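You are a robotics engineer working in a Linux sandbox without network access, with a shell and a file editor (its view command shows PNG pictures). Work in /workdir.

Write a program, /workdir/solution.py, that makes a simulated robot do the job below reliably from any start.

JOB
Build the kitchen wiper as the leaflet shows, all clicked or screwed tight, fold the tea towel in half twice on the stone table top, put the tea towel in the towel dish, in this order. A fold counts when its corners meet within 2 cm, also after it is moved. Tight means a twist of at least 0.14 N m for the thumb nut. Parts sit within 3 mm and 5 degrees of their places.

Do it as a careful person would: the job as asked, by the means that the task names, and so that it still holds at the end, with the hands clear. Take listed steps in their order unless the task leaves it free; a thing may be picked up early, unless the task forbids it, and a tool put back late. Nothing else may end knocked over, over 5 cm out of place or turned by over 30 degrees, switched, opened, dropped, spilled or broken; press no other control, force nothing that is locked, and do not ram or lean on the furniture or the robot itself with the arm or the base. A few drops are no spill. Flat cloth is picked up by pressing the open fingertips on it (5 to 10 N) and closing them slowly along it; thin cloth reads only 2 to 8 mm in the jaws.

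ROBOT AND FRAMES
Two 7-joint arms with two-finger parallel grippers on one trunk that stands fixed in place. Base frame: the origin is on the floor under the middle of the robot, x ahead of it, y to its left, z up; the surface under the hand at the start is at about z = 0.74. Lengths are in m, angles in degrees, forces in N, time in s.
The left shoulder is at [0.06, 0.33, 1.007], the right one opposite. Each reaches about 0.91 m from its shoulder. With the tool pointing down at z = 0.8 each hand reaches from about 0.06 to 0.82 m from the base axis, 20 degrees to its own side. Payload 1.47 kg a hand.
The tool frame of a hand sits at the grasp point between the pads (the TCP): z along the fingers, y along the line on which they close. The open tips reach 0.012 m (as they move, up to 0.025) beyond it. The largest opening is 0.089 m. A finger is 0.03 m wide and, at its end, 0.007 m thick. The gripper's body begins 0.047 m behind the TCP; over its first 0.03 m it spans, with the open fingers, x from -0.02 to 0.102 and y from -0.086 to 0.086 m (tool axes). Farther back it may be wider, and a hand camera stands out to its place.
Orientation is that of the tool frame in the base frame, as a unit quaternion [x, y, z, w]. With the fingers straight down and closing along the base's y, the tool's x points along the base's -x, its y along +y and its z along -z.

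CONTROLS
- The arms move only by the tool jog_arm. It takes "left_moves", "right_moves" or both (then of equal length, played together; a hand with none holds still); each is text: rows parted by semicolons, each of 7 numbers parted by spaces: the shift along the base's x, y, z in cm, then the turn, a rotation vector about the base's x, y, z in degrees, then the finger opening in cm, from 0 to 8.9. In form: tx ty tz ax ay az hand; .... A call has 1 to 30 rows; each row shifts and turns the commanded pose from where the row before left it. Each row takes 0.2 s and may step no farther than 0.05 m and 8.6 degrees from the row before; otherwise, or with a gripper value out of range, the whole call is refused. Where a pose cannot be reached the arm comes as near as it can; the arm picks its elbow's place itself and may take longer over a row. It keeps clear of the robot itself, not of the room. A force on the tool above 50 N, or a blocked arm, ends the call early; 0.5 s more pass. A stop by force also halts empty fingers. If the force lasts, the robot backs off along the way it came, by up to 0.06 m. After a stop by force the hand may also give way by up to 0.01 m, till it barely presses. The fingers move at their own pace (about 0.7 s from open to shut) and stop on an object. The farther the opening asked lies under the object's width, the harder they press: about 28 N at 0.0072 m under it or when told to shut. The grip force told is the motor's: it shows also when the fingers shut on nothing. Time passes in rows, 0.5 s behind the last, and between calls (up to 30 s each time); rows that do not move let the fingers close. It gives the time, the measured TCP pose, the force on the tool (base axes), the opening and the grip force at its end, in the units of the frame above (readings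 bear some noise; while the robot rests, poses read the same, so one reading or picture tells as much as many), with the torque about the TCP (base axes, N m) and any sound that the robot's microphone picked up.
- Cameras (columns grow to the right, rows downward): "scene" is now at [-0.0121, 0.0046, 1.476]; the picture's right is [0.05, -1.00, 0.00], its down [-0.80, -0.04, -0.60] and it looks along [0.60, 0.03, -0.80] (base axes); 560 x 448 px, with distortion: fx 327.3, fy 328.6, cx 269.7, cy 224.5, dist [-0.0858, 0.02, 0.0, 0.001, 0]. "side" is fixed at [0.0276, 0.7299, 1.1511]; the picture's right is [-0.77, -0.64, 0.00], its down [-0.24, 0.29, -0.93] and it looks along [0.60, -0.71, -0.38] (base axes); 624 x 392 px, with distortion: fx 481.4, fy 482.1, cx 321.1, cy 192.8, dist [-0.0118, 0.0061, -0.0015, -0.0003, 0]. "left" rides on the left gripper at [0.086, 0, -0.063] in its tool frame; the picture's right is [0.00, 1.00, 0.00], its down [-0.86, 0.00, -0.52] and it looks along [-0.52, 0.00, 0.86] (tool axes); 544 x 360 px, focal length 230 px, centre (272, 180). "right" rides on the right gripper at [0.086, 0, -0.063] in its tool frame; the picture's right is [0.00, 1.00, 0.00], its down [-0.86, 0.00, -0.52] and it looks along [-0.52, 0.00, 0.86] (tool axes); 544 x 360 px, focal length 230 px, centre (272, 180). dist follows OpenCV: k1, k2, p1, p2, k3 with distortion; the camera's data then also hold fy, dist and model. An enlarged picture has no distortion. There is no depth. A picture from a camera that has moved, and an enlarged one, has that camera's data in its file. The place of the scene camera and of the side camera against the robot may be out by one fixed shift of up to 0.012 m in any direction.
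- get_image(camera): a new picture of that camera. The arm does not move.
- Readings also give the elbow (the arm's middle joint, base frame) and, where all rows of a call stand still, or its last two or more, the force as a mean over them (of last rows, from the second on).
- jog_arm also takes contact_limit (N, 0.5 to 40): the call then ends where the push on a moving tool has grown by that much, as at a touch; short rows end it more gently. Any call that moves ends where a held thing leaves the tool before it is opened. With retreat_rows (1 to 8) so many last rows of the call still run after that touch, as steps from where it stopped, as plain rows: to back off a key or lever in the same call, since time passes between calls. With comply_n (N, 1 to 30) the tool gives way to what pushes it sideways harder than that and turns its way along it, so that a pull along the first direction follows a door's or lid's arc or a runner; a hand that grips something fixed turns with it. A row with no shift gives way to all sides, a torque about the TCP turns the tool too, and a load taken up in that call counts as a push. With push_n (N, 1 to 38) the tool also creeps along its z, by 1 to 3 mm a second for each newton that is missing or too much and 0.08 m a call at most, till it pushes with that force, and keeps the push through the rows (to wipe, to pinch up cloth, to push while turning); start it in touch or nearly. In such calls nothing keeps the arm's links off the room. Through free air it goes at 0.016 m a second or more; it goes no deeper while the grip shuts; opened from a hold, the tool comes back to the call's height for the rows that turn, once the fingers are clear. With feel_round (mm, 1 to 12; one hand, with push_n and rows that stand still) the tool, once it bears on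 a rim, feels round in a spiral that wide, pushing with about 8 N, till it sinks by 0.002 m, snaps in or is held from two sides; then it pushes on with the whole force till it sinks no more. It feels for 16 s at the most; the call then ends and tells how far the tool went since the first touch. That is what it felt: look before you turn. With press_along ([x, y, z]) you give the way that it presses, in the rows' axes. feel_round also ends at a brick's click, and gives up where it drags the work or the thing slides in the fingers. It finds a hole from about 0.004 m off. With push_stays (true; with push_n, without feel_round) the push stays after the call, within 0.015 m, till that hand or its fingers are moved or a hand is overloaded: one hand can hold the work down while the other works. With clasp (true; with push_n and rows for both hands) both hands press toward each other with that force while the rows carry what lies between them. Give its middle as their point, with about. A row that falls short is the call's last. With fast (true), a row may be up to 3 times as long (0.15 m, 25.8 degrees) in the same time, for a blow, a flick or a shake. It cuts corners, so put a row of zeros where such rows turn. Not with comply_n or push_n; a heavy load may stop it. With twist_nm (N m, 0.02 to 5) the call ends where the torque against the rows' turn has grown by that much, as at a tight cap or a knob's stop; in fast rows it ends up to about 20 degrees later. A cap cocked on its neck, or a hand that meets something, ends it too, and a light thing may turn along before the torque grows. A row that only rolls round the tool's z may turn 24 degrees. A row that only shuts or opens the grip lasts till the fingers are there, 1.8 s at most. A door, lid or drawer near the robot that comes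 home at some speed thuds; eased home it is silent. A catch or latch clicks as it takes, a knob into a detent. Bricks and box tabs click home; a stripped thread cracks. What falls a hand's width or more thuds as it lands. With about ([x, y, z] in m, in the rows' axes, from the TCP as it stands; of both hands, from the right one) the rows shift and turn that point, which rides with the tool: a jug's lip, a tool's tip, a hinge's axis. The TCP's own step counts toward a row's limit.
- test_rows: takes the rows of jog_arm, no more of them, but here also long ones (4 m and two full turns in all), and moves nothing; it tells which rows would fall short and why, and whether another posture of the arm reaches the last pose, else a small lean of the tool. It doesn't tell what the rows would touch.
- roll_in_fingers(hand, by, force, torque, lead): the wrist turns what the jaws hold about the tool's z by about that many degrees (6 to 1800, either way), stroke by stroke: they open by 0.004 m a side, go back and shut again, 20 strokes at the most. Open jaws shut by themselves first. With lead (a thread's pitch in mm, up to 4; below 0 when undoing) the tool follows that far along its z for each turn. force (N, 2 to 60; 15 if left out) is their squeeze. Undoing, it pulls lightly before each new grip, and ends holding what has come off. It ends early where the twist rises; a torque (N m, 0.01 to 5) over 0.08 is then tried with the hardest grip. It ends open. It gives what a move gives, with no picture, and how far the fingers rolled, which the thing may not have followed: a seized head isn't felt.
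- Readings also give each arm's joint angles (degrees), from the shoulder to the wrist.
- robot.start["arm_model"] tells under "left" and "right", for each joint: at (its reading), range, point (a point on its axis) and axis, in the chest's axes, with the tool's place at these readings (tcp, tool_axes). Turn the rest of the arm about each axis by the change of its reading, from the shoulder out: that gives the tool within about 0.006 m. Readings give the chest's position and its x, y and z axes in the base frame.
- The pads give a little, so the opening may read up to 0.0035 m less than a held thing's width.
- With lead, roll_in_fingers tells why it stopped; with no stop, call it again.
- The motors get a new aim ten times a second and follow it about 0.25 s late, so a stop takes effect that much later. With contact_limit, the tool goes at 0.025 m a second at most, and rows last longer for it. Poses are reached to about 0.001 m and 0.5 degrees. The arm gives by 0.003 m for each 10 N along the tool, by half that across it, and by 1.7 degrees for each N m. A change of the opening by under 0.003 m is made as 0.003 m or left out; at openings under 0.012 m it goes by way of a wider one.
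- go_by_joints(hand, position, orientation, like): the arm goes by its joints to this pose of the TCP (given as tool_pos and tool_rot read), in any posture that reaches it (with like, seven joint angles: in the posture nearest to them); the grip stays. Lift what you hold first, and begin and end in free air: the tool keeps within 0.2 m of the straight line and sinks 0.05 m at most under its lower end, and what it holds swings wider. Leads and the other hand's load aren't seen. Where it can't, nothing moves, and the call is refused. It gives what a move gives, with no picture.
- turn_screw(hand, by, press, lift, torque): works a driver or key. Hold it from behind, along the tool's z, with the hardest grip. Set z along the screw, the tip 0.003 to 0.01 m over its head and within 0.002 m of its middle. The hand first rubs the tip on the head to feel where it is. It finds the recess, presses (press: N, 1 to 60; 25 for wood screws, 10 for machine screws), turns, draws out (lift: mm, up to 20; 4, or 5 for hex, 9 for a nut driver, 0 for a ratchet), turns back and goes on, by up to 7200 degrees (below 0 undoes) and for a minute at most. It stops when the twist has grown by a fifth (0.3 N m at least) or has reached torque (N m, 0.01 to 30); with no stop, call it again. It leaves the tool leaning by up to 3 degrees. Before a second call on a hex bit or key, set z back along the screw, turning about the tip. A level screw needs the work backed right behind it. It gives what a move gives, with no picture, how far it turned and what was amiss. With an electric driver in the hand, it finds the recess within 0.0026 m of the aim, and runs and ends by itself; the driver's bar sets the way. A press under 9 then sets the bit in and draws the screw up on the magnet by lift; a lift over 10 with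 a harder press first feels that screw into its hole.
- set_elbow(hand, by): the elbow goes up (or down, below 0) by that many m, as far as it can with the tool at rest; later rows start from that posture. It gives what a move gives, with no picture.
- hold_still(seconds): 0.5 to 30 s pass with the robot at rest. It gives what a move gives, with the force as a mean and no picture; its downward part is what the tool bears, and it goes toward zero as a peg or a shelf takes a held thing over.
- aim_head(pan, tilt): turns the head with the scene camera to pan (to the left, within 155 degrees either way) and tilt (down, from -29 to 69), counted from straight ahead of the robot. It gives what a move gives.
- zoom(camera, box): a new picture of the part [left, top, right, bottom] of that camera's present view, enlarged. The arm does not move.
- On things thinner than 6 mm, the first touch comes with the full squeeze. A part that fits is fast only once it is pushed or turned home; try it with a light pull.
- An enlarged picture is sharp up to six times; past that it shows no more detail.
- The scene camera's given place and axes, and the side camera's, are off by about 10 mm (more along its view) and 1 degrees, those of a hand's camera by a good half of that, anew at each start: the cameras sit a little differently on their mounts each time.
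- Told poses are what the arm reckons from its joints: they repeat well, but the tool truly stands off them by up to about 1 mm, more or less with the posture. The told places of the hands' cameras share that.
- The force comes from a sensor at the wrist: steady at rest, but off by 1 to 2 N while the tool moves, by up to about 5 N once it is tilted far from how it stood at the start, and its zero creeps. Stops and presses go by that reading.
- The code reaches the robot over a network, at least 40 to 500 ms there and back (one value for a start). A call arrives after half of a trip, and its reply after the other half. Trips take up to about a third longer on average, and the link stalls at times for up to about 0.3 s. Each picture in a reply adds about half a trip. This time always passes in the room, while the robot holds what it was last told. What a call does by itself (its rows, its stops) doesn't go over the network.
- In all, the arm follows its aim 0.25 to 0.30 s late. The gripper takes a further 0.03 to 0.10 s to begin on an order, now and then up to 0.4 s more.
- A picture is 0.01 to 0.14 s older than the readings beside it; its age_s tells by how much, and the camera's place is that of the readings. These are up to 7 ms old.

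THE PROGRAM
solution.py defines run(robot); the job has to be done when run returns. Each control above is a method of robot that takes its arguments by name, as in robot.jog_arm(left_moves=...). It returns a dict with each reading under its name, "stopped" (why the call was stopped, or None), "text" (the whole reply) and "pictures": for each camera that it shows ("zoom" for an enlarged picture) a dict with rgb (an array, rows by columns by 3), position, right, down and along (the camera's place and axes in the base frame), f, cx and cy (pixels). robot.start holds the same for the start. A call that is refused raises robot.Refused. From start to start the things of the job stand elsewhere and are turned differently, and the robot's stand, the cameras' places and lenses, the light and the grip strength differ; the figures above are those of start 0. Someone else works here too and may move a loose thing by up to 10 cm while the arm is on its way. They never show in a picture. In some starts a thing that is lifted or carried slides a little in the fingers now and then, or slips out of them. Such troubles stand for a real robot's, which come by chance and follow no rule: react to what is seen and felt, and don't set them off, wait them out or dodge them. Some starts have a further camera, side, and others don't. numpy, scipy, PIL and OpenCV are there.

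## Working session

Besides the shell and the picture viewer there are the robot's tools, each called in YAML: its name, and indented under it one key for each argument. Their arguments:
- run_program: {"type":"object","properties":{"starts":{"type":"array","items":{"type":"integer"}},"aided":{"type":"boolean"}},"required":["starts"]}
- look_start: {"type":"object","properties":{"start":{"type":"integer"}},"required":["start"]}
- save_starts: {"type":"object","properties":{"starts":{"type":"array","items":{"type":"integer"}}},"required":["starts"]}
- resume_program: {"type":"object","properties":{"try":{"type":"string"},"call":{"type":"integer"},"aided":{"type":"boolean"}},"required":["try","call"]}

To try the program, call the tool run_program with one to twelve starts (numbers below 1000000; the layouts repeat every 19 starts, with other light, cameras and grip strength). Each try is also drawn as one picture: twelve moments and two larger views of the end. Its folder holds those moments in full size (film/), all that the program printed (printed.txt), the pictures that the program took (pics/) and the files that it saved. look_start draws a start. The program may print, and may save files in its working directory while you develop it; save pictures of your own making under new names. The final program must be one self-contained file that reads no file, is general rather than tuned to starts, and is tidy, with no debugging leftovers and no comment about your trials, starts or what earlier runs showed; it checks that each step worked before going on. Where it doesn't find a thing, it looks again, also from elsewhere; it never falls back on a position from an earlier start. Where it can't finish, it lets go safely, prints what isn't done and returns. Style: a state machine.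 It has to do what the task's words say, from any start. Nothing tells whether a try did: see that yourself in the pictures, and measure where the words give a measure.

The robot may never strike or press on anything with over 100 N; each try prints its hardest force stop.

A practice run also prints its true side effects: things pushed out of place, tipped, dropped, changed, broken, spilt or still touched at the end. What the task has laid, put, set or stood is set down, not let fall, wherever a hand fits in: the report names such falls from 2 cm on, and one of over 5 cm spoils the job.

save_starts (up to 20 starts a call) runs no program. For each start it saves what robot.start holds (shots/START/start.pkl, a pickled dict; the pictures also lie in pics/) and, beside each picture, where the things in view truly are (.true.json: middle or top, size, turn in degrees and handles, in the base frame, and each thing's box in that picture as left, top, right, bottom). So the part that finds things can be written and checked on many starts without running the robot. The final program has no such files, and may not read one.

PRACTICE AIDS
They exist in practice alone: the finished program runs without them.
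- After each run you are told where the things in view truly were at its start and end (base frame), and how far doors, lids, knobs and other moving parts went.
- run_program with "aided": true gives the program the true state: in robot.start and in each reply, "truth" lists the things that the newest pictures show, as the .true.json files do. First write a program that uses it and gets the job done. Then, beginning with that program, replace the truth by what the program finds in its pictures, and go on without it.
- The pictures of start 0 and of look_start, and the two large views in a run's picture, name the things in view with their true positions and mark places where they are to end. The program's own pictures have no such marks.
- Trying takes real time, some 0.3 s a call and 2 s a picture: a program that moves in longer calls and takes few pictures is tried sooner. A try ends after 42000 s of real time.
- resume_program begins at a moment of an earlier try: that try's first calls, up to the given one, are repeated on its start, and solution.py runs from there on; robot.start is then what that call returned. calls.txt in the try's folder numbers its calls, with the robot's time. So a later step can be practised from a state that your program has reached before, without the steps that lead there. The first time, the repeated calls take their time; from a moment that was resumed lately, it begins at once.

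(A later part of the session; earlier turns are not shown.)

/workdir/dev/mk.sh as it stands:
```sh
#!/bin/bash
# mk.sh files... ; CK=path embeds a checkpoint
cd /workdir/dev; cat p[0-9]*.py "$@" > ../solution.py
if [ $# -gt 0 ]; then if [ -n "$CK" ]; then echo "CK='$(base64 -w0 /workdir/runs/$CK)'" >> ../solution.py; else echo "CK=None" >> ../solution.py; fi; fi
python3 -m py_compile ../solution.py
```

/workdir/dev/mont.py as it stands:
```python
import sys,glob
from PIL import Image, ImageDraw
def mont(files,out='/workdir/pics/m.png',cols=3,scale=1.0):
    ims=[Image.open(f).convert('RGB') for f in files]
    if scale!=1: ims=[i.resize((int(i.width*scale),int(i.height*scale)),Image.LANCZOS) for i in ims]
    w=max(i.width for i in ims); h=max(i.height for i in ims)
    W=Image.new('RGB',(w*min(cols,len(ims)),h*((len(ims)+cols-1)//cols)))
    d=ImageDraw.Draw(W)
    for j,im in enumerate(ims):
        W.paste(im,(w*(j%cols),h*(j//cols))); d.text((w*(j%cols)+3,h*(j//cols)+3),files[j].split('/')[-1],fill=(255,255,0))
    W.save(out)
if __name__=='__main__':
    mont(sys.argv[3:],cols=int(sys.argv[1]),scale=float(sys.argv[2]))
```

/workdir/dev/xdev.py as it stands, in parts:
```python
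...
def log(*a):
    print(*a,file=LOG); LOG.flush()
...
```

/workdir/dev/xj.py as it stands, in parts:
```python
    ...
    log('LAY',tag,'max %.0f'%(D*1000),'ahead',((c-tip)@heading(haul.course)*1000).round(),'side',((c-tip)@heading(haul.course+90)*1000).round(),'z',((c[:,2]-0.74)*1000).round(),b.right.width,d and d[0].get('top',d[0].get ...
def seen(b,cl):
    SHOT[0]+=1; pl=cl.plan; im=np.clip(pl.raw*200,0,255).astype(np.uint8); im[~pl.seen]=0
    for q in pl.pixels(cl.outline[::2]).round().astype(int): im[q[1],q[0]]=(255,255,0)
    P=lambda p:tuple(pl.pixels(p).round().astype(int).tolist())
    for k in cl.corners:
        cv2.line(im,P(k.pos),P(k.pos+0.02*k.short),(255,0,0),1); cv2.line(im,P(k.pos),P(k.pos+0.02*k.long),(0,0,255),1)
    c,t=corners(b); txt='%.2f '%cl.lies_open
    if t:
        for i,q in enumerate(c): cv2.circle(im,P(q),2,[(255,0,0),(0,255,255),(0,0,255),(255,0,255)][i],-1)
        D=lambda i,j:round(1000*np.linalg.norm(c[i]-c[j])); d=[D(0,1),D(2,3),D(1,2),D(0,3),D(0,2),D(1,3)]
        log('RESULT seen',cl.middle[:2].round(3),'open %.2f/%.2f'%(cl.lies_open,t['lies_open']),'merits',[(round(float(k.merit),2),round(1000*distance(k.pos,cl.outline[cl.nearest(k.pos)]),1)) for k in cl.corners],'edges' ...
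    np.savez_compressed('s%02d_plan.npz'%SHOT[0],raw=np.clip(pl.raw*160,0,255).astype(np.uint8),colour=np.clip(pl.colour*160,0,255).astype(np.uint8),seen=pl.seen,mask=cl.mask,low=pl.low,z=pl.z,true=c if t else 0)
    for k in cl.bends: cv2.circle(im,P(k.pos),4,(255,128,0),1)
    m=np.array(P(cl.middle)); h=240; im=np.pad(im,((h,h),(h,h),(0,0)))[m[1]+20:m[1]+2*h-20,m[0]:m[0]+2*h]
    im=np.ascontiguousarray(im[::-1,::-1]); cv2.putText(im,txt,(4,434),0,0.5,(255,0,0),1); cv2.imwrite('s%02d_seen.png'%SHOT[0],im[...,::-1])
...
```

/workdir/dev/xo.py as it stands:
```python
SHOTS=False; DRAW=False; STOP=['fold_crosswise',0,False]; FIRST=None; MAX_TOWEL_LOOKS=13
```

```bash
cd /workdir/dev; cat p9_job.py xdev.py res.sh sumry.sh; ls ../runs | tail -15; grep CHECKPOINT ../runs/064_start0/log.txt ../runs/064_start1/log.txt
```

```text
# ---------------------------------------------------------------- the state machine

State = enum.Enum("State", "SURVEY PLAN SHIFT_PART LAY_PART_DOWN MOVE_WORK TAKE_PART FIT_PART PRESS_PART SCREW_PART CHECK_PART "
                           "RECOVER FIND_ON_WORK SET_WIPER_ASIDE FIND_DISH LOOK_AT_TOWEL SPREAD_TOWEL SMOOTH_TOWEL TOW_TOWEL "
                           "FOLD_LENGTHWISE FOLD_CROSSWISE EVEN_OUT_TOWEL STOW_TOWEL DONE GIVE_UP")
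MAX_SETBACKS, MAX_STROKES, MAX_TOWEL_LOOKS = 6, 12, 70


class Job:
    """Each state is the method of its name; it returns the next state or raises a Setback."""

    def __init__(self, robot):
        self.body, self.bench = Body(robot), Bench()
        self.hands = Hands(self.body, self.bench)
        self.surveyor, self.builder = Surveyor(self.hands), Builder(self.hands)
        self.folder = Folder(self.hands)
        self.state = State.SURVEY
        self.surveyed = self.wiper_is_aside = False
        self.part = None
        self.setbacks = self.towel_looks = 0

    def run(self):
        while self.state not in (State.DONE, State.GIVE_UP):
            try:
                self.state = getattr(self, self.state.name.lower())()
            except Setback as setback:
                print(f"Setback in {self.state.name}: {setback}.")
                self.setbacks += 1
                self.state = State.RECOVER if self.setbacks <= MAX_SETBACKS else State.GIVE_UP
        if self.state is State.GIVE_UP:
            self.give_up()
        else:
            print("The wiper is built, and the folded tea towel lies in its dish.")

    def survey(self):
        self.surveyor.first_look()
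        self.surveyed = True
        return State.PLAN

    def plan(self):
        """Choose what to do next for the current step of the leaflet."""
        builder, bench = self.builder, self.bench
        if builder.step == len(SEATS):
            return State.SET_WIPER_ASIDE
        if builder.site is None:
            builder.choose_site()
        on_site = builder.work_is_on_site()
        wanted = builder.next_part()
        blocking = [part for part in builder.in_the_way(builder.site)
                    if not (part is wanted and (on_site or part.kind is HANDLE))]
        if blocking:
            self.part = blocking[0]
            return State.SHIFT_PART
        if not on_site:
            return State.MOVE_WORK
        self.part = wanted
        return State.TAKE_PART

    def shift_part(self):
        self.hands.pick(self.part, self.builder.fetching_grasp)
        return State.LAY_PART_DOWN

    def lay_part_down(self):
        self.hands.put_down(self.builder.free_spot(self.hands.load))
        return State.PLAN

    def move_work(self):
        self.builder.move_work()
        return State.PLAN

    def take_part(self):
        self.hands.pick(self.part, self.builder.best_grasp)
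        return State.FIT_PART if self.hands.load.fits else State.LAY_PART_DOWN

    def fit_part(self):
        builder, arm = self.builder, self.builder.arm
        for _ in range(3):
            if builder.insert(builder.bring()):
                break
            arm.back_off(0.02)
        else:
            raise Setback(f"the {self.part.kind.name} does not go on")
        self.bench.parts.remove(self.part)
        if self.part.kind is NUT:
            return State.SCREW_PART
        self.hands.let_go()
        arm.back_off(0.03)
        return State.PRESS_PART if self.part.kind in SNAP_KINDS and not builder.snapped else State.CHECK_PART

    def press_part(self):
        if not self.builder.press_home():
            raise Setback(f"the {self.builder.seat.kind.name} did not snap in")
        return State.CHECK_PART

    def screw_part(self):
        builder = self.builder
        builder.screw_down()
        builder.arm.back_off(0.025)
        excess = builder.feel_top()
        builder.arm.back_off(0.03)
        if abs(excess) > 2 * MM:
            raise Setback("the thumb nut is stuck above its place")
        return State.CHECK_PART

    def check_part(self):
        builder, bench = self.builder, self.bench
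        height = builder.height_on_seat()
        if height is None or abs(height) > 3 * MM:
            raise Lost(f"the {builder.seat.kind.name} is not in its place")
        builder.step += 1
        bench.work.kind = WORK_KINDS[builder.step]
        moved = builder.site is None or distance(bench.work.frame.pos, builder.site.pos) > 0.02
        builder.site = None if moved or builder.step == HANDLE_STEP else bench.work.frame
        self.setbacks = 0
        return State.PLAN

    def set_wiper_aside(self):
        self.builder.set_aside()
        self.wiper_is_aside = True
        return State.FIND_DISH

    def find_dish(self):
        self.folder.find_dish()
        return State.LOOK_AT_TOWEL

    def look_at_towel(self):
        """Choose what to do next from how the towel lies."""
        folder = self.folder
        folder.look()
        self.towel_looks += 1
        self.setbacks = 0
        excess = folder.excess() if folder.folds else np.inf
        if folder.folds == 2 and folder.lies_in_dish():
            folder.folds = 2 if excess < 0.02 else 1
            return State.DONE if folder.folds == 2 else State.GIVE_UP
        if self.towel_looks > MAX_TOWEL_LOOKS:
            return State.GIVE_UP
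        if folder.folds == 2 and excess < 0.04:
            return State.EVEN_OUT_TOWEL if excess > 0.008 and folder.hauls < 2 else State.STOW_TOWEL
        if folder.folds == 1 and excess < 0.005:
            return State.FOLD_CROSSWISE
        folder.folds = 0
        if folder.cloth.lies_open > (0.68 if folder.strokes else 0.8) and len(folder.strokes) < MAX_STROKES:
            return State.SMOOTH_TOWEL
        return State.SPREAD_TOWEL

    def spread_towel(self):
        self.folder.open_up()
        return State.LOOK_AT_TOWEL

    def smooth_towel(self):
        folder = self.folder
        overhangs = folder.cloth.outline[:, 0].min() < self.bench.front - 0.005
        if (overhangs and folder.tow(*folder.crease_places(0.024))) or folder.smooth():
            return State.LOOK_AT_TOWEL
        return State.FOLD_LENGTHWISE if folder.lies_flat() else State.TOW_TOWEL

    def fold_lengthwise(self):
        return State.LOOK_AT_TOWEL if self.folder.fold_lengthwise() else State.TOW_TOWEL

    def tow_towel(self):
        folder = self.folder
        return State.LOOK_AT_TOWEL if folder.tow(*folder.crease_places(0.024)) else State.SPREAD_TOWEL

    def fold_crosswise(self):
        self.folder.fold_crosswise()
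        return State.FIND_DISH

    def even_out_towel(self):
        self.folder.even_out()
        return State.FIND_DISH

    def stow_towel(self):
        self.folder.stow()
        return State.FIND_DISH

    def recover(self):
        """Empty the hands safely and look at everything again."""
        self.empty_hands()
        if not self.surveyed:
            return State.SURVEY
        if self.wiper_is_aside:
            return State.FIND_DISH
        self.surveyor.look_again(self.builder.step)
        self.builder.site = None
        return State.FIND_ON_WORK if self.builder.part_is_unaccounted_for() else State.PLAN

    def empty_hands(self):
        hands = self.hands
        try:
            if self.wiper_is_aside:
                self.folder.fingers.put_down()
            elif hands.load and grips(hands.load.arm, hands.load.part.kind):
                hands.put_down(hands.load.part.frame)
        finally:
            hands.load = None
            for arm in self.body.arms:
                hands.get_clear(arm)

    def give_up(self):
        """Let go safely, and tell what is not done."""
        try:
            self.empty_hands()
        except Setback as setback:
            print(f"Setback while letting go: {setback}.")
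        undone = [f"fitting the {seat.kind.name}" for seat in SEATS[self.builder.step:]]
        undone += ["the first fold", "the second fold"][self.folder.folds:]
        print("Not done:", ", ".join([*undone, "putting the tea towel in its dish."]))

    def find_on_work(self):
        """A part that is no longer on the table may already sit on the work."""
        builder, kind = self.builder, self.builder.seat.kind
        builder.go_to_seat()
        if builder.height_on_seat() is None:
            raise Lost(f"a {kind.name} is missing")
        self.body.sounds.clear()
        return State.SCREW_PART if kind is NUT else State.PRESS_PART if kind in SNAP_KINDS else State.CHECK_PART


def run(robot):
    Job(robot).run()


# ---- dev wrapper
import pickle, sys, io, base64, types, re, time
np.set_printoptions(precision=4,suppress=True,linewidth=200)
def truth(b,name): return [t for t in b.readings.get('truth',[]) if t['name']==name]
def extra(r):
    t=' | '.join(l for l in r['text'].split('\n') if not any(l.startswith(k) for k in('left_','right_','chest','head pan','time_s','truth')) and 'joints allow' not in l)
    return t.replace('the force on the tool changed by as much as was asked; the commanded pose now lies on the row\'s line, as far along as the tool got','TOUCH')
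COUNT=[0]
LOG=open('log.txt','w')
def log(*a):
    print(*a,file=LOG); LOG.flush()
_call=Body.call
def _logged(self,control,**k):
    r=_call(self,control,**k)
    self.count=COUNT[0]=getattr(self,'count',0)+1
    if control in('zoom','get_image'):
        log(self.count,control,k.get('camera'),k.get('box')); return r
    sides=[s for s in('left','right') if s+'_moves' in k or k.get('hand')==s]
    o={a:b for a,b in k.items() if not a.endswith('_moves') and a not in('hand','like','orientation','position')}
    for s in sides:
        a=getattr(self,s); y,l=yaw_and_lean(a.pose)
        log(self.count,'t%.1f'%r['time_s'],control[:4],s[0],k.get(s+'_moves','').count(';')+1,o or '',a.pose.pos,'y%.1f l%.1f'%(y,np.linalg.norm(l)),'F',a.force.round(1),'Tz',a.reading('torque')[2],'g',a.width,a.reading('finger_force'),'J%.0f/%.0f'%tuple(a.reading('joint angles')[0:3:2]),extra(r))
    return r
Body.call=_logged
_fit=fit_shape
def draw(view,items,name):
    if not DRAW: return
    im=np.clip(view.colour*140,0,255).astype(np.uint8); im=cv2.resize(im,None,fx=1.5,fy=1.5,interpolation=cv2.INTER_CUBIC)
    for shape,frame,*bl in items:
        for p in view.outline(shape,frame,*bl)[3]:
            cv2.circle(im,tuple(np.round(((p+0.5)*1.5-0.5)*8).astype(int).tolist()),6,(0,255,0),-1,cv2.LINE_AA,3)
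    cv2.imwrite(name,im[...,::-1])
def _kinds(): return {'dish':DISH,**{'k%d'%i:k for i,k in enumerate(KINDS)},**{'w%d'%i:k for i,k in enumerate(WORK_KINDS) if i},**{'s%d'%i:k for i,k in enumerate(SEATS)}}
def _module():
    m=types.ModuleType(__name__); m.__dict__.update(globals()); sys.modules[__name__]=m
def save(obj,body,tag=''):
    _module(); ids={id(v):k for k,v in _kinds().items()}; ids[id(body.robot)]='robot'
    class P(pickle.Pickler):
        def persistent_id(s,o): return ids.get(id(o))
    body.readings.pop('pictures',None)
    with open('ck%04d.pkl'%body.count,'wb') as f: P(f).dump(obj)
    log('CHECKPOINT',body.count,tag)
def load(path,robot):
    _module(); table={**_kinds(),'robot':robot}
    class U(pickle.Unpickler):
        def persistent_load(s,k): return table[k]
    return U(io.BytesIO(base64.b64decode(path))).load()
def report(b,bench):
    for p in bench.things:
        t=[t for t in truth(b,p.kind.name) if distance(t['centre'],p.middle)<0.04]
        log('  ',p.kind.name,p.frame.pos,round(p.frame.yaw,1),round(p.merit,2),[(x['centre'],x['yaw'],x['tilt']) for x in t])
#!/bin/bash
# res.sh run : short log + montage
cd /workdir/runs/$1; awk '/STATE (find_dish|look_at_towel)/{f=1} f' log.txt | grep -v -e '^[0-9]* zoom' -e get_image -e CHECKPOINT | grep -e '^[A-Z ]' -e '^dish' -e reach -e "left the" -e short | cut -c1-${2:-200}; grep CHECKPOINT log.txt | awk '/towel|dish/{printf "%s ",$2}'; echo; tail -3 printed.txt | cut -c1-200; cd /workdir/dev; python3 mont.py ${3:-4} ${4:-0.9} ../runs/$1/s[0-9]*.png
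#!/bin/bash
# sumry.sh run : one block per start
for d in $(ls -d /workdir/runs/$1_start* | sort -t t -k3 -n); do echo "== $(basename $d): $(grep -o ' t[0-9.]*' $d/log.txt | tail -1) $(tail -1 $d/printed.txt | cut -c1-${2:-90})"
awk '/^STATE/{s=$2;n=$3; if(s~/spread|smooth|fold|even|stow/)printf "%s ",substr(s,1,6)} /^SETBACK/{printf "\n   !%s(%s) %s\n",s,n,substr($0,9,70)} /^LAY landed/{printf "[%s] ",$4} /^RESULT seen/{match($0,/open [0-9.]*/);printf "%s ",substr($0,RSTART+6,3)} END{print ""}' $d/log.txt | grep -v '^$'; done
063_start4
063_start7
063_start8
064_start0
064_start1
064_start13
064_start14
064_start17
064_start18
064_start2
064_start3
064_start4
064_start5
064_start7
064_start9
../runs/064_start0/log.txt:CHECKPOINT 106 find_dish
../runs/064_start0/log.txt:CHECKPOINT 115 look_at_towel
../runs/064_start1/log.txt:CHECKPOINT 108 find_dish
../runs/064_start1/log.txt:CHECKPOINT 117 look_at_towel
```

```bash
cd /workdir/dev; cat p0_head.py p1_motion.py p5_hands.py
```

```text
"""Build the kitchen wiper, fold the tea towel twice and put it in the towel dish."""
import collections
import enum
import functools
import itertools
import math
import re
from dataclasses import dataclass, field, replace

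import cv2
import numpy as np
from scipy import ndimage, optimize, spatial
from scipy.spatial.transform import Rotation

TABLE_Z = 0.74
MM = 0.001
UP = np.array([0.0, 0.0, 1.0])


class Setback(Exception):
    """A step did not work; the state machine may look again and repeat it."""


class Lost(Setback):
    """A part is not where it should be."""


def unit(vector):
    vector = np.asarray(vector, float)
    return vector / max(np.linalg.norm(vector), 1e-12)


def distance(a, b):
    """Distance of two points as seen from above."""
    return math.hypot(a[0] - b[0], a[1] - b[1])


def wrap(angle, period=360.0):
    return (angle + period / 2) % period - period / 2


def heading(angle):
    return np.array([math.cos(math.radians(angle)), math.sin(math.radians(angle)), 0.0])


def bearing(vector):
    return math.degrees(math.atan2(vector[1], vector[0]))


def at_height(point, z):
    return np.array([point[0], point[1], z])


def turn_z(angle):
    return Rotation.from_euler("z", angle, degrees=True).as_matrix()


def turn_by(rotation_vector):
    return Rotation.from_rotvec(rotation_vector, degrees=True).as_matrix()


def rotation_vector(matrix):
    return Rotation.from_matrix(matrix).as_rotvec(degrees=True)


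@dataclass(frozen=True)
class Frame:
    """Place and axes of a thing, a tool or a camera."""

    pos: np.ndarray
    axes: np.ndarray = field(default_factory=lambda: np.eye(3))

    @classmethod
    def level(cls, pos, yaw=0.0):
        return cls(np.array(pos, float), turn_z(yaw))

    @property
    def yaw(self):
        return bearing(self.axes[:, 0])

    @property
    def tilt(self):
        return math.degrees(math.acos(min(1.0, abs(self.axes[2, 2]))))

    def world(self, points):
        return np.asarray(points, float) @ self.axes.T + self.pos

    def local(self, points):
        return (np.asarray(points, float) - self.pos) @ self.axes

    def inverse(self):
        return Frame(-self.pos @ self.axes, self.axes.T)

    def shifted(self, shift):
        return Frame(self.pos + shift, self.axes)

    def raised(self, height):
        return self.shifted(height * UP)

    def __matmul__(self, other):
        return Frame(self.world(other.pos), self.axes @ other.axes)


# ---------------------------------------------------------------- arms

FINGERS_DOWN = np.diag([-1.0, 1.0, -1.0])
WIDE_OPEN = 0.089
CAMERA_IN_TOOL = np.array([0.086, 0.0, -0.063])
ROW_SHIFT, ROW_TURN, MAX_ROWS = 0.045, 8.0, 30
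ROLL_MARGIN = 28.0
UPPER_ARM, FOREARM, WRIST, HAND = 0.297, 0.351, 0.076, 0.247
GIVE, STRETCH = 0.00047, 0.00012  # m for each N of a push: along the fingers, and outwards


def tool_frame(pos, yaw, lean=(0.0, 0.0, 0.0)):
    """Fingers down, the hand camera looking along `yaw`, then leant by a rotation vector."""
    return Frame(np.array(pos, float), turn_by(lean) @ turn_z(yaw) @ FINGERS_DOWN)


def yaw_and_lean(tool):
    fingers = tool.axes[:, 2]
    lean = unit(np.cross(-UP, fingers)) * math.degrees(math.acos(np.clip(-fingers[2], -1, 1)))
    return bearing(-(turn_by(-lean) @ tool.axes)[:, 0]), lean


def lean_towards(direction, angle):
    """The lean that points the fingers this far out of the vertical, along a bearing."""
    return angle * heading(direction - 90.0)


def tip_length(opening):
    """How far the fingertips reach beyond the tool's grasp point."""
    return np.interp(opening, [0.0, 0.016, 0.03, 0.048, 0.07, 0.089],
                     [0.0247, 0.025, 0.0246, 0.023, 0.0186, 0.0122])


class Arm:
    """One arm with its gripper. It keeps track of the pose that it was last told."""

    def __init__(self, body, side):
        self.body, self.side = body, side
        self.model = {key: np.array(value, float)
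                      for key, value in body.robot.start["arm_model"][side].items()}
        self.chest = Frame(np.array(body.readings["chest position"], float),
                           np.array(body.readings["chest axes"], float).T)
        self.shoulder = self.chest.world(self.model["point"][0])
        self.aim = self.pose
        self.opening = min(self.width, WIDE_OPEN)

    def reading(self, name):
        return self.body.readings[f"{self.side}_{name}"]

    @property
    def pose(self):
        return Frame(np.array(self.reading("tool_pos"), float),
                     Rotation.from_quat(self.reading("tool_rot")).as_matrix())

    @property
    def width(self):
        return self.reading("grip_width")

    @property
    def holds_something(self):
        return self.reading("finger_force") > 2 and self.width > self.opening + 0.5 * MM

    @property
    def force(self):
        return np.array(self.reading("contact_force"), float)

    @property
    def torque(self):
        return np.array(self.reading("torque"), float)

    @property
    def is_contorted(self):
        """Whether the joints have drifted away from the plain posture with the elbow up."""
        _, _, upper_arm, _, forearm, wrist, _ = self.reading("joint angles")
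        return max(abs(upper_arm), abs(forearm)) > 50 or wrist < 5

    def azimuth(self, point):
        return bearing(np.asarray(point) - self.shoulder)

    def roll(self, tool):
        """The hand's yaw against the arm's direction; the wrist cannot turn through 0."""
        return (yaw_and_lean(tool)[0] - self.azimuth(tool.world([0, 0, -0.25]))) % 360.0

    def spare_reach(self, tool):
        """How much farther the arm could stretch at this pose; below 0 it cannot take it."""
        if not ROLL_MARGIN <= self.roll(tool) <= 360.0 - ROLL_MARGIN:
            return -1.0
        fingers = tool.axes[:, 2]
        to_wrist = tool.pos - HAND * fingers - self.shoulder
        along = to_wrist @ fingers
        across = np.linalg.norm(to_wrist - along * fingers) - WRIST
        return UPPER_ARM + FOREARM - math.hypot(along, across)

    def within_reach(self, tool):
        """The pose, drawn towards the shoulder as far as it lies beyond the arm's reach."""
        spare = self.spare_reach(tool)
        return tool.shifted(1.3 * spare * heading(self.azimuth(tool.pos))) if -1 < spare < 0 else tool

    def balls(self, tool):
        """Middles of balls that together cover the forearm and the hand, with the elbow up."""
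        fingers = tool.axes[:, 2]
        flange = tool.pos - HAND * fingers
        wrist = flange - WRIST * unit(np.cross(np.cross(fingers, flange - self.shoulder), fingers))
        line, length = unit(wrist - self.shoulder), np.linalg.norm(wrist - self.shoulder)
        along = (UPPER_ARM ** 2 - FOREARM ** 2 + length ** 2) / (2 * length)
        elbow = self.shoulder + along * line + math.sqrt(max(UPPER_ARM ** 2 - along ** 2, 0)) * unit(UP - line[2] * line)
        return np.vstack([np.linspace(elbow, wrist, 7), np.linspace(flange, tool.pos - 0.08 * fingers, 4),
                          tool.world([[0.06, 0, -0.09], [0, 0.008, -0.07], [0, -0.008, -0.07]])])

    def poses_between(self, start, goal, step, least=1):
        (yaw, lean), (goal_yaw, goal_lean) = yaw_and_lean(start), yaw_and_lean(goal)
        turn = wrap(goal_yaw - yaw)
        turn += 360.0 * round((self.roll(goal) - self.roll(start) - turn) / 360.0)
        angle = math.hypot(turn, np.linalg.norm(goal_lean - lean)) * (1 + start.tilt / 200)
        count = max(least, math.ceil(np.linalg.norm(goal.pos - start.pos) / step),
                    math.ceil(angle / ROW_TURN))
        return [tool_frame(start.pos + t * (goal.pos - start.pos), yaw + t * turn,
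                           lean + t * (goal_lean - lean))
                for t in np.arange(1, count + 1) / count]

    def path(self, goals, step=ROW_SHIFT):
        """Poses, a row apart, through the goals; each goal is held for a row."""
        poses = [self.aim]
        for goal in goals:
            poses += self.poses_between(poses[-1], goal, step) + [goal]
        return poses[1:-1]

    def rows(self, poses, openings=None):
        text = []
        for before, after, opening in zip([self.aim] + poses, poses, openings or itertools.repeat(self.opening)):
            numbers = [*100 * (after.pos - before.pos),
                       *rotation_vector(after.axes @ before.axes.T), 100 * opening]
            text.append(" ".join(f"{number:.4f}" for number in numbers))
        return "; ".join(text)

    def move(self, *goals, step=ROW_SHIFT, opening=None, **options):
        if opening is not None:
            self.opening = min(opening, WIDE_OPEN)
        return self.body.play({self: self.path(goals, step)}, **options)

    def stay(self, rows=1, opening=None, **options):
        if opening is not None:
            self.opening = min(opening, WIDE_OPEN)
        return self.body.play({self: [self.aim] * rows}, **options)

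    def has_arrived(self):
        """After a move through free air: whether the hand is where it was sent."""
        pose = self.pose
        arrived = np.linalg.norm(pose.pos - self.aim.pos) < 0.006
        share = 0.3 if arrived else 1.0
        self.aim = Frame(self.aim.pos + share * (pose.pos - self.aim.pos),
                         turn_by(share * rotation_vector(pose.axes @ self.aim.axes.T)) @ self.aim.axes)
        return arrived

    def reach(self, *goals, **options):
        """Move through free air, and insist on arriving."""
        if self.move(*goals, **options)["stopped"] or not self.has_arrived():
            raise Setback(f"the {self.side} hand did not get where it was sent")

    def lower(self, goal, limit, step=0.005):
        """Go towards the goal until a touch; returns the height that is left."""
        self.move(goal, step=step, contact_limit=limit)
        return self.pose.pos[2] - goal.pos[2]

    def come_down_to(self, goal):
        """Descend to the goal and make up for what the joints' friction keeps it off."""
        self.reach(goal, step=0.006)
        pose = self.pose
        self.move(Frame(2 * goal.pos - at_height(pose.pos, goal.pos[2]), goal.axes @ pose.axes.T @ goal.axes))

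    def drawn_in(self, force):
        """The shift that makes up for how the arm stretches outwards when it pushes down."""
        return -STRETCH * force * heading(self.azimuth(self.aim.pos))

    def push(self, force, before=0.0, rows=3, **options):
        """Raise the push along the fingers to this force."""
        poses = [self.aim.shifted(self.drawn_in(force - before) * row / rows) for row in range(1, rows + 1)]
        return self.body.play({self: poses}, push_n=force, **options)

    def shut_slowly(self, force, step=0.004):
        """Shut the fingers bit by bit while they push with this force."""
        openings = [*np.arange(self.opening - step, 0.012, -step), 0.0, 0.0]
        moves = self.rows([self.aim] * len(openings), openings)
        self.body.call("jog_arm", push_n=force, **{f"{self.side}_moves": moves})
        self.aim, self.opening = self.pose, 0.0

    def spin(self, angle, rate=23.0, **options):
        """Roll about the fingers, clockwise as seen from above, by `rate` degrees a row."""
        turns = np.linspace(0, angle, math.ceil(abs(angle) / rate) + 1)[1:] if angle else [0.0]
        return self.body.play({self: [self.aim @ Frame.level([0, 0, 0], turn) for turn in turns]}, **options)

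    def back_off(self, height):
        """Rise from a push, which leaves the commanded pose an unknown way under the tool."""
        goal = self.pose.raised(height)
        self.move(self.aim.raised(height))
        self.aim = self.pose
        if goal.pos[2] - self.pose.pos[2] > 3 * MM:
            self.move(goal)

    def take_posture(self, goal):
        """Go to the goal by the joints, into the posture with the elbow up."""
        sign = self.model["axis"][0][2]
        roll = self.roll(goal) - 180.0
        like = [sign * self.azimuth(goal.pos), 0.0, 0.0, 120.0, 0.0, 60.0, -sign * roll]
        self.body.call("go_by_joints", hand=self.side, position=goal.pos.tolist(), like=like,
                       orientation=Rotation.from_matrix(goal.axes).as_quat().tolist())
        self.aim = goal if np.linalg.norm(self.pose.pos - goal.pos) < 3 * MM else self.pose


class Body:
    """The robot's controls and its latest readings."""

    def __init__(self, robot):
        self.robot = robot
        self.readings = dict(robot.start)
        self.sounds = []
        self.left, self.right = Arm(self, "left"), Arm(self, "right")
        self.arms = (self.left, self.right)

    def other(self, arm):
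        return self.right if arm is self.left else self.left

    def call(self, control, **arguments):
        try:
            reply = getattr(self.robot, control)(**arguments)
        except self.robot.Refused as refusal:
            raise Setback(f"{control} was refused: {refusal}") from refusal
        self.readings.update(reply)
        self.sounds += re.findall("heard: (.*)", reply["text"])
        return reply

    def move_together(self, stages, step=ROW_SHIFT, **options):
        """Move the arms in step through stages; each stage gives a pose for each of them."""
        paths = {arm: [arm.aim] for arm in stages[0]}
        for stage in stages:
            count = max(len(arm.poses_between(paths[arm][-1], goal, step)) for arm, goal in stage.items())
            for arm, goal in stage.items():
                paths[arm] += arm.poses_between(paths[arm][-1], goal, step, count)
        return self.play({arm: poses[1:] for arm, poses in paths.items()}, **options)

    def play(self, paths, **options):
        """Play a list of poses for one arm or for both, until its end or a stop."""
        length = max(map(len, paths.values()))
        paths = {arm: poses + poses[-1:] * (length - len(poses)) for arm, poses in paths.items()}
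        for first in range(0, length, MAX_ROWS):
            parts = {arm: poses[first:first + MAX_ROWS] for arm, poses in paths.items()}
            moves = {f"{arm.side}_moves": arm.rows(poses) for arm, poses in parts.items()}
            reply = self.call("jog_arm", **moves, **options)
            for arm, poses in parts.items():
                arm.aim = arm.pose if reply["stopped"] or "push_n" in options else poses[-1]
            if reply["stopped"]:
                break
        return reply


# ---------------------------------------------------------------- picking up and putting down

TRAVEL_Z = 0.83
HOVER = 0.045
SQUEEZE, JAW_PLAY = 0.008, 0.013
PARKING = {"left": tool_frame([0.36, 0.42, 1.05], 100), "right": tool_frame([0.36, -0.45, 1.05], 100)}
NEAREST, SPARE_REACH = 0.21, 0.008


def hand_blocks(opening):
    """Boxes that hold the whole hand with its camera, in the tool frame."""
    half, tip = opening / 2 / MM, tip_length(opening) / MM
    blocks = [block((-20, 102), (-45, 45), (-77, -47)), block((-42, 110), (-55, 55), (-250, -77))]
    for side, (thickness, top, bottom) in itertools.product(
            (-1, 1), ((7.5, tip - 22, tip), (15, tip - 45, tip - 22), (32, -77, tip - 45))):
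        blocks.append(block((-15, 15), (side * half, side * (half + thickness)), (top, bottom)))
    return blocks


def hand_gaps(tool, opening, points):
    """How far the points that are near the hand lie from it."""
    near = points[np.hypot(*(points - tool.pos)[:, :2].T) < 0.25]
    return np.append(gaps_to_boxes(tool.local(near), hand_blocks(opening)), 0.1)


def can_take(arm, tool, spare=SPARE_REACH):
    return (arm.spare_reach(tool) > spare and distance(tool.world([0, 0, -HAND]), arm.shoulder) > NEAREST
            and distance(tool.pos, arm.shoulder) > 0.75 * NEAREST)


def grips(arm, kind):
    return -min(4, kind.grip_width / 2) < arm.width / MM - kind.grip_width < 2


@dataclass
class Grasp:
    """A way to grip a part: the hand, its pose, and the part's frame as seen from the tool."""

    part: Part
    arm: Arm
    tool: Frame
    held: Frame
    opening: float
    cost: float
    fits: bool = False

    def tool_for(self, frame):
        return frame @ self.held.inverse()

    @property
    def frame(self):
        """Where the held part is now."""
        return self.arm.pose @ self.held


def grasp_pose(part, yaw, lean, along):
    """The tool's pose with its lowest edge just over the table and the part between the pads."""
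    kind = part.kind
    point = part.middle + along * MM * heading(yaw)
    tool = tool_frame(np.zeros(3), yaw, lean_towards(yaw + 180, lean))
    corner = tool.world([-0.015, 0, tip_length(kind.grip_width * MM)])
    place = at_height(point, part.frame.pos[2] + kind.grip_floor * MM) + 0.015 * (1 - lean / 45) * heading(yaw)
    return tool.shifted(place - corner)


class Hands:
    """Moves the hands over the table, and parts with them."""

    def __init__(self, body, bench):
        self.body, self.bench = body, bench
        self.eyes = {arm: Eye(arm) for arm in body.arms}
        self.load = None

    def waypoints(self, arm, goal, height):
        start, end = (arm.within_reach(pose.raised(max(0.0, height - pose.pos[2]))) for pose in (arm.aim, goal))
        leaflet = self.bench.leaflet
        poses = [arm.aim, start, *(map(leaflet.kept_away, (start, end)) if leaflet else ()), end, goal]
        return [pose for before, pose in zip(poses, poses[1:-1])
                if np.linalg.norm(pose.pos - before.pos) > 2 * MM] + [goal]

    def park(self, arm):
        parking = PARKING[arm.side]
        if np.linalg.norm(arm.aim.pos - parking.pos) > 0.02:
            arm.move(*self.waypoints(arm, parking, 0.9))
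        arrived = arm.has_arrived() and np.linalg.norm(arm.aim.pos - parking.pos) <= 0.02
        if arm.pose.pos[2] < TRAVEL_Z + 0.005:
            raise Setback(f"the {arm.side} hand did not get away from the table")
        if arm.is_contorted or not arrived:
            arm.take_posture(parking)

    def tour(self, arm, lookouts):
        """Pictures of the table from each of these poses."""
        if arm.is_contorted:
            self.park(self.body.other(arm))
            self.park(arm)
        views = []
        for lookout in lookouts:
            self.go(arm, lookout, WIDE_OPEN)
            views += self.eyes[arm].look_round()
        return views

    def go(self, arm, goal, opening=None, alone=True):
        """Travel with an empty hand, above everything on the table."""
        if alone:
            self.park(self.body.other(arm))
        first, *others = self.waypoints(arm, goal, TRAVEL_Z)
        if others and arm.aim.pos[2] < TRAVEL_Z - 0.025:
            arm.reach(first)
            arm.reach(*others, opening=opening)
        else:
            arm.reach(first, *others, opening=opening)

    def grasps(self, part, arm, awkward=False):
        """The grasps that the arm can reach without touching anything else, best first.

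        An awkward grasp may lean, take the part off its middle or brush the towel.
        """
        kind, obstacles, found = part.kind, self.bench.obstacles(part, towel=not awkward), []
        obstacles = obstacles[np.hypot(*(obstacles - part.middle)[:, :2].T) < (0.25 if awkward else 0.15)]
        yaws = range(0, 360, 10) if kind.is_round else [part.frame.yaw + kind.grip_yaw + turn for turn in (0, 180)]
        ways = [(lean, along) for lean in range(0, 61, 5) for along in kind.grip_offsets
                if lean == 0 or along == 0 or kind.grip_offsets is ALONG_BAR] if awkward else [(0, 0)]
        for yaw, (lean, along) in itertools.product(yaws, ways):
            tool = grasp_pose(part, yaw, lean, along)
            if not (can_take(arm, tool) and can_take(arm, tool.raised(HOVER), 0.0)):
                continue
            for play in (JAW_PLAY, JAW_PLAY / 2):
                opening = kind.grip_width * MM + play
                gap = hand_gaps(tool, opening, obstacles).min()
                if gap > 2 * MM:
                    frame = Frame.level(part.frame.pos, yaw) if kind.is_round else part.frame
                    brushed = np.sum(hand_gaps(tool, opening, self.bench.towel) < 2 * MM)
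                    cost = (max(0, 8 - gap / MM) + (JAW_PLAY - play) / MM + lean / 3 + abs(along) / 10
                            + brushed / 3 + abs(arm.roll(tool) - 180) / 90)
                    found.append(Grasp(part, arm, tool, tool.inverse() @ frame, opening, cost))
        return sorted(found, key=lambda grasp: grasp.cost)

    def look_at(self, arm, part, shape, blinds=()):
        """Measure a part anew from where the hand is, searching round it if it has been moved."""
        blinds = [*blinds, *self.bench.blinds]
        for _ in range(2):
            view = self.eyes[arm].look(part.frame.world(shape.points), 0.012)
            frame = follow_shape(shape, part.frame, view, ON_TABLE, blinds)
            part.frame = frame or self.search(arm, part, blinds)
            if frame:
                break

    def search(self, arm, part, blinds):
        """The frame of the part of that kind nearest to where it was, other than those known elsewhere."""
        span = 0.14 if part.kind.is_round else 0.3
        found = [new for view in self.eyes[arm].look_round()
                 for new in find_parts(view, [part.kind], part.middle - span, part.middle + span, blinds)
                 if new.merit > (0.6 if part is self.bench.work else 0.8)
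                 and not any(other.covers(new.middle) for other in self.bench.things if other is not part)]
        if not found:
            raise Lost(f"the {part.kind.name} is no longer where it was")
        new = min(found, key=lambda new: distance(new.middle, part.middle))
        if part.kind.reversible and abs(wrap(new.frame.yaw - part.frame.yaw)) > 90:
            return new.frame @ Frame.level([0, 0, 0], 180)
        return new.frame

    def pick(self, part, choose):
        """Look at the part from just above, grip it and check the grip; `choose` gives the grasp."""
        grasp = choose(part)
        for _ in range(4):
            self.go(grasp.arm, grasp.tool.raised(HOVER), grasp.opening)
            self.look_at(grasp.arm, part, part.kind.shape)
            before, grasp = grasp, choose(part)
            if grasp.arm is before.arm and np.linalg.norm(grasp.tool.pos - before.tool.pos) < 0.008 \
                    and np.linalg.norm(rotation_vector(grasp.tool.axes @ before.tool.axes.T)) < 25:
                break
        else:
            raise Lost(f"the {part.kind.name} does not stay where it is")
        arm = grasp.arm
        arm.reach(grasp.tool.raised(HOVER - 0.008), opening=grasp.opening)
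        if arm.lower(grasp.tool, 5) > 2 * MM:
            raise Lost(f"the fingers met something on their way to the {part.kind.name}")
        arm.stay(opening=max(0.0, part.kind.grip_width * MM - SQUEEZE))
        if not grips(arm, part.kind):
            raise Lost(f"the fingers missed the {part.kind.name}")
        part.frame = grasp.tool @ grasp.held
        x, _, z = arm.pose.local(part.frame.pos)
        grasp.held = Frame(np.array([x, grasp.held.pos[1], z]), grasp.held.axes)
        self.load = grasp
        self.move_load(arm.poses_between(arm.aim, arm.aim.raised(0.008), 0.005))
        if not part.kind.is_round:
            self.measure_hold()

    def move_load(self, poses):
        grasp = self.load
        stopped = self.body.play({grasp.arm: poses})["stopped"]
        if not grips(grasp.arm, grasp.part.kind):
            grasp.part.frame = Frame.level(at_height(grasp.frame.pos, TABLE_Z), grasp.frame.yaw)
            raise Lost(f"the {grasp.part.kind.name} slipped out of the fingers")
        if stopped or not grasp.arm.has_arrived():
            raise Setback(f"the {grasp.part.kind.name} did not get where it was carried")

    def measure_hold(self):
        """Measure how the held part sits between the fingers; it may have slid.

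        A round part looks the same whether it has slid down or sideways, so it is gripped anew then.
        """
        grasp = self.load
        kind = grasp.part.kind
        view = self.eyes[grasp.arm].look(grasp.frame.world(kind.close_shape.points), 0.008)
        freedom = (2, 2, 0, 0, 0, 0) if kind.is_round else (2, 2, 0.7, 1, 1, 1)
        frame = follow_shape(kind.close_shape, grasp.frame, view, freedom, least_merit=0.45)
        if frame is None or (kind.is_round and distance(frame.pos, grasp.frame.pos) > 2 * MM):
            raise Setback(f"the {kind.name} does not sit well in the fingers")
        grasp.held = grasp.arm.pose.inverse() @ frame

    def carry(self, frame):
        """Carry the held part to this frame, only just above whatever lies under its way."""
        grasp = self.load
        arm, kind, goal = grasp.arm, grasp.part.kind, grasp.tool_for(frame)
        obstacles = self.bench.obstacles(grasp.part, sheet=False)
        tree = spatial.cKDTree(obstacles[:, :2])
        fingertips = block((-15, 15), (-kind.grip_width / 2 - 8, kind.grip_width / 2 + 8), (24,))
        load = np.vstack([grasp.held.world(kind.tops[::7]), fingertips])
        floor = arm.aim.pos[2] - ((arm.aim @ grasp.held).pos[2] - TABLE_Z)
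        poses = [arm.aim] + arm.path(self.waypoints(arm, goal, 0.0), 0.02)
        tops = [obstacles[list(set().union(*tree.query_ball_point(pose.world(load)[:, :2], 0.014))), 2]
                .max(initial=TABLE_Z) for pose in poses]
        heights = np.array(tops) + floor - TABLE_Z + 0.008
        heights[0] = max(heights[0], arm.aim.pos[2])
        heights = ndimage.maximum_filter1d(heights, 3)
        poses = [Frame(at_height(pose.pos, z), pose.axes) for pose, z in zip(poses, heights)]
        poses = [arm.aim, poses[0], *poses, poses[-1], goal]
        self.move_load([row for a, b in zip(poses, poses[1:]) for row in arm.poses_between(a, b, 0.03)])

    def let_go(self):
        grasp, self.load = self.load, None
        grasp.arm.stay(opening=max(grasp.part.kind.grip_width * MM + JAW_PLAY / 2, 0.013))

    def put_down(self, frame):
        """Set the held part down on the table."""
        grasp = self.load
        self.carry(frame.raised(0.01))
        grasp.arm.lower(grasp.tool_for(frame).raised(-0.5 * MM), 4)
        grasp.part.frame = frame
        self.let_go()
        grasp.arm.reach(grasp.arm.aim.raised(HOVER))

    def get_clear(self, arm):
        """Set down whatever is caught in the fingers, and rise from the table."""
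        if arm.holds_something:
            arm.lower(Frame(at_height(arm.aim.pos, TABLE_Z + tip_length(arm.width)), arm.aim.axes), 4)
            arm.stay(opening=max(arm.width + JAW_PLAY / 2, 0.013))
        if arm.pose.pos[2] < TRAVEL_Z:
            arm.back_off(TRAVEL_Z - arm.pose.pos[2])
```

```bash
cd /workdir/dev; python3 - <<'E'
s=open('xj.py').read()
s=s.replace("k.short","k.onward").replace("k.long","k.backward")
s=s.replace("def seen(b,cl):\n","def seen(b,cl):\n    try: _seen(b,cl)\n    except Exception: log(traceback.format_exc())\ndef _seen(b,cl):\n")
open('xj.py','w').write(s)
E
CK=064_start1/ck0117.pkl ./mk.sh xdev.py xj.py xk.py xo.py
```

```text
(no output)
```

resume_program:
  try: "064_start1"
  call: 117
  aided: true

```text
start 1: the program ran to its end; ended at 877 s after 349 calls; force stops 0; side effects: wiper head on the floor; wiper bar on the floor; wiper button1 on the floor; wiper button2 on the floor; wiper button3 on the floor; wiper button4 on the floor; picture: runs/065_start1/film.png
truly, at the start (base frame, m): wiper head middle [0.579, 0.058, 0.757], turned -89.0 degrees; rubber strip middle [0.491, 0.081, 0.746], turned -91.0 degrees; clamp bar middle [0.764, 0.086, 0.744], turned 93.0 degrees; wiper handle middle [0.609, 0.285, 0.754], turned -90.0 degrees; black button middle [0.568, 0.351, 0.745], turned 80.0 degrees; black button middle [0.687, 0.191, 0.745], turned -49.0 degrees; black button middle [0.67, 0.437, 0.745], turned 49.0 degrees; black button middle [0.529, 0.427, 0.745], turned -136.0 degrees; thumb nut middle [0.712, -0.081, 0.746], turned -93.0 degrees; thumb nut middle [0.577, 0.416, 0.746], turned -127.0 degrees; grip pad middle [0.761, 0.407, 0.745], turned -36.0 degrees; grip pad middle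 [0.67, 0.031, 0.745], turned -132.0 degrees; hanging eyelet middle [0.651, 0.11, 0.749], turned -34.0 degrees; tea towel middle [0.695, -0.185, 0.755], its own corners [[0.647, -0.084, 0.741], [0.615, -0.155, 0.741], [0.759, -0.336, 0.741], [0.816, -0.156, 0.741]], 41% lying open; stone table top top [0.79, -0.05, 0.74], turned -90.0 degrees; towel dish top [0.683, -0.496, 0.744], turned -88.0 degrees
truly, at the end (base frame, m): 
Setback in SPREAD_TOWEL: the right hand does not hold the towel firmly.
Setback in SMOOTH_TOWEL: the towel seems to have been moved.
Setback in SPREAD_TOWEL: the left hand did not pinch up the towel.
Not done: the first fold, the second fold, putting the tea towel in its dish.
```

```bash
cd /workdir/dev; ./res.sh 065_start1 220 5 0.8
```

```text
STATE look_at_towel 12 
STATE spread_towel 12 
  edges [(np.float64(1.75), True, np.float64(0.225)), (np.float64(0.99), False, np.float64(0.264)), (np.float64(0.62), False, np.float64(0.217))]
  tow [-0.14  0.24  0.  ]
  hover 0.052
STATE look_at_towel 12 
STATE spread_towel 12 
  edges [(np.float64(2.28), True, np.float64(0.255)), (np.float64(1.06), False, np.float64(0.284)), (np.float64(0.91), False, np.float64(0.239))]
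  tow [0.02 0.04 0.  ]
  hover 0.033
STATE look_at_towel 12 
STATE spread_towel 12 
  edges [(np.float64(2.29), True, np.float64(0.257)), (np.float64(1.27), False, np.float64(0.336)), (np.float64(0.93), False, np.float64(0.244))]
  tow [0.02 0.04 0.  ]
  hover 0.018
STATE look_at_towel 12 
STATE spread_towel 12 
  edges [(np.float64(2.3), True, np.float64(0.256)), (np.float64(1.27), False, np.float64(0.335)), (np.float64(0.99), False, np.float64(0.257))]
  tow [0.01 0.02 0.  ]
  lay [0.592 0.12  0.747] 105 30 0.09 tried 29
  hover 0.036
  uneven -0.26 [0.479  0.9113 1.1715]
  uneven 0.28 [ 1.4584 -0.6315  1.3947]
  span 0.2483 0.2959
STATE look_at_towel 12 
STATE spread_towel 12 
  edges [(np.float64(1.37), True, np.float64(0.253)), (np.float64(1.1), False, np.float64(0.287))]
  lay [ 0.682 -0.     0.747] 6 105 0.09 tried 0
  hover 0.013
  uneven 0.96 [0.4489 0.4113 0.5633]
  uneven 0.15 [0.5139 0.4427 0.3805]
SETBACK the right hand does not hold the towel firmly
STATE recover 12 
   wiper [0.642  0.3796 0.74  ] 0.0 0.0 []
STATE find_dish 12 
dish [(array([ 0.6827, -0.4961,  0.74  ]), -178, 0.9), (array([ 0.6827, -0.4961,  0.74  ]), -178, 0.9)]
STATE look_at_towel 12 
STATE spread_towel 12 
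  edges [(np.float64(1.35), True, np.float64(0.255)), (np.float64(1.09), False, np.float64(0.287))]
  lay [ 0.682 -0.     0.747] 6 105 0.09 tried 0
  hover 0.005
  uneven 0.79 [1.199  0.2459 0.5641]
  uneven 0.49 [1.0997 0.2425 0.5231]
  uneven -0.14 [1.2092 0.5649 0.3203]
  uneven -0.22 [ 0.8901 -0.4095  1.371 ]
  span 0.2422 0.2492
STATE look_at_towel 12 
STATE smooth_towel 12 
  slack [79.3, 0.2, 6.6, 42.2, 101.7, 6.3] [0.0, 0.48, 0.94, 0.96]
  hover 0.122
SETBACK the towel seems to have been moved
STATE recover 12 
   wiper [0.642  0.3796 0.74  ] 0.0 0.0 []
STATE find_dish 12 
dish [(array([ 0.6826, -0.4962,  0.74  ]), -178, 0.92), (array([ 0.6826, -0.4962,  0.74  ]), -178, 0.92)]
STATE look_at_towel 12 
STATE smooth_towel 12 
  slack [82.3, 0.4, 7.6, 39.6, 103.1, 6.7] [0.0, 0.53, 0.93, 0.97]
  hover 0.11
  untucked 0
STATE look_at_towel 12 
STATE spread_towel 12 
  edges [(np.float64(2.14), True, np.float64(0.257)), (np.float64(2.11), False, np.float64(0.329)), (np.float64(0.92), False, np.float64(0.246)), (np.float64(0.21), False, np.float64(0.185))]
  lay [0.532 0.18  0.747] -236 30 0.045 tried 162
  hover 0.01
  uneven 0.19 [1.0819 1.6885 0.7396]
  uneven -0.34 [0.6755 0.2208 1.6047]
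341 t666.0 jog_ l 1  [0.7203 0.1071 0.7715] y-178.7 l0.6 F [-0.7  0.1 -0.7] Tz 0.0 g 0.0 22.6 J21/-4 stopped in row 1 (left hand): the held thing left the tool; the commanded pose is now the measured one
SETBACK the left hand did not pinch up the towel
STATE recover 12 
   wiper [0.642  0.3796 0.74  ] 0.0 0.0 []
STATE find_dish 12 
dish [(array([ 0.6827, -0.4963,  0.74  ]), -178, 0.91), (array([ 0.6827, -0.4963,  0.74  ]), -178, 0.91)]
STATE look_at_towel 12 
STATE spread_towel 12 
  edges [(np.float64(1.93), False, np.float64(0.343)), (np.float64(1.65), True, np.float64(0.244)), (np.float64(0.71), False, np.float64(0.242)), (np.float64(0.84), True, np.float64(0.203)), (np.float64(0.21), False, np.
  lay [ 0.532 -0.     0.747] -180 -15 0.09 tried 91
  hover 0.024
  uneven 0.59 [ 1.4109 -0.4951  1.288 ]
  uneven -0.05 [ 1.5499 -0.455   1.4422]
  uneven 0.47 [0.7511 0.2413 0.8635]
  uneven 0.26 [0.805  0.2559 0.8887]
  span 0.3147 0.3034
STATE look_at_towel 12 
STATE smooth_towel 12 
  slack [6.6, 1.2, 7.8, 50.5, 38.1, 4.9] [0.38, 0.58, 0.8, 0.92]
  hover 0.005
  hover 0.068
  tautened (3, 0)
STATE look_at_towel 12 
STATE smooth_towel 12 
  slack [6.0, 2.8, 6.8, 54.3, 36.9, 7.7] [0.43, 0.47, 0.83, 0.92]
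  hover 0.056
  untucked 0
STATE look_at_towel 12 
STATE smooth_towel 12 
  tow [0.05 0.02 0.  ]
  hover 0.098
STATE look_at_towel 12 
117 132 149 166 205 228 236 278 291 299 315 345 354 397 422 439 457 
Setback in SMOOTH_TOWEL: the towel seems to have been moved.
Setback in SPREAD_TOWEL: the left hand did not pinch up the towel.
Not done: the first fold, the second fold, putting the tea towel in its dish.
```

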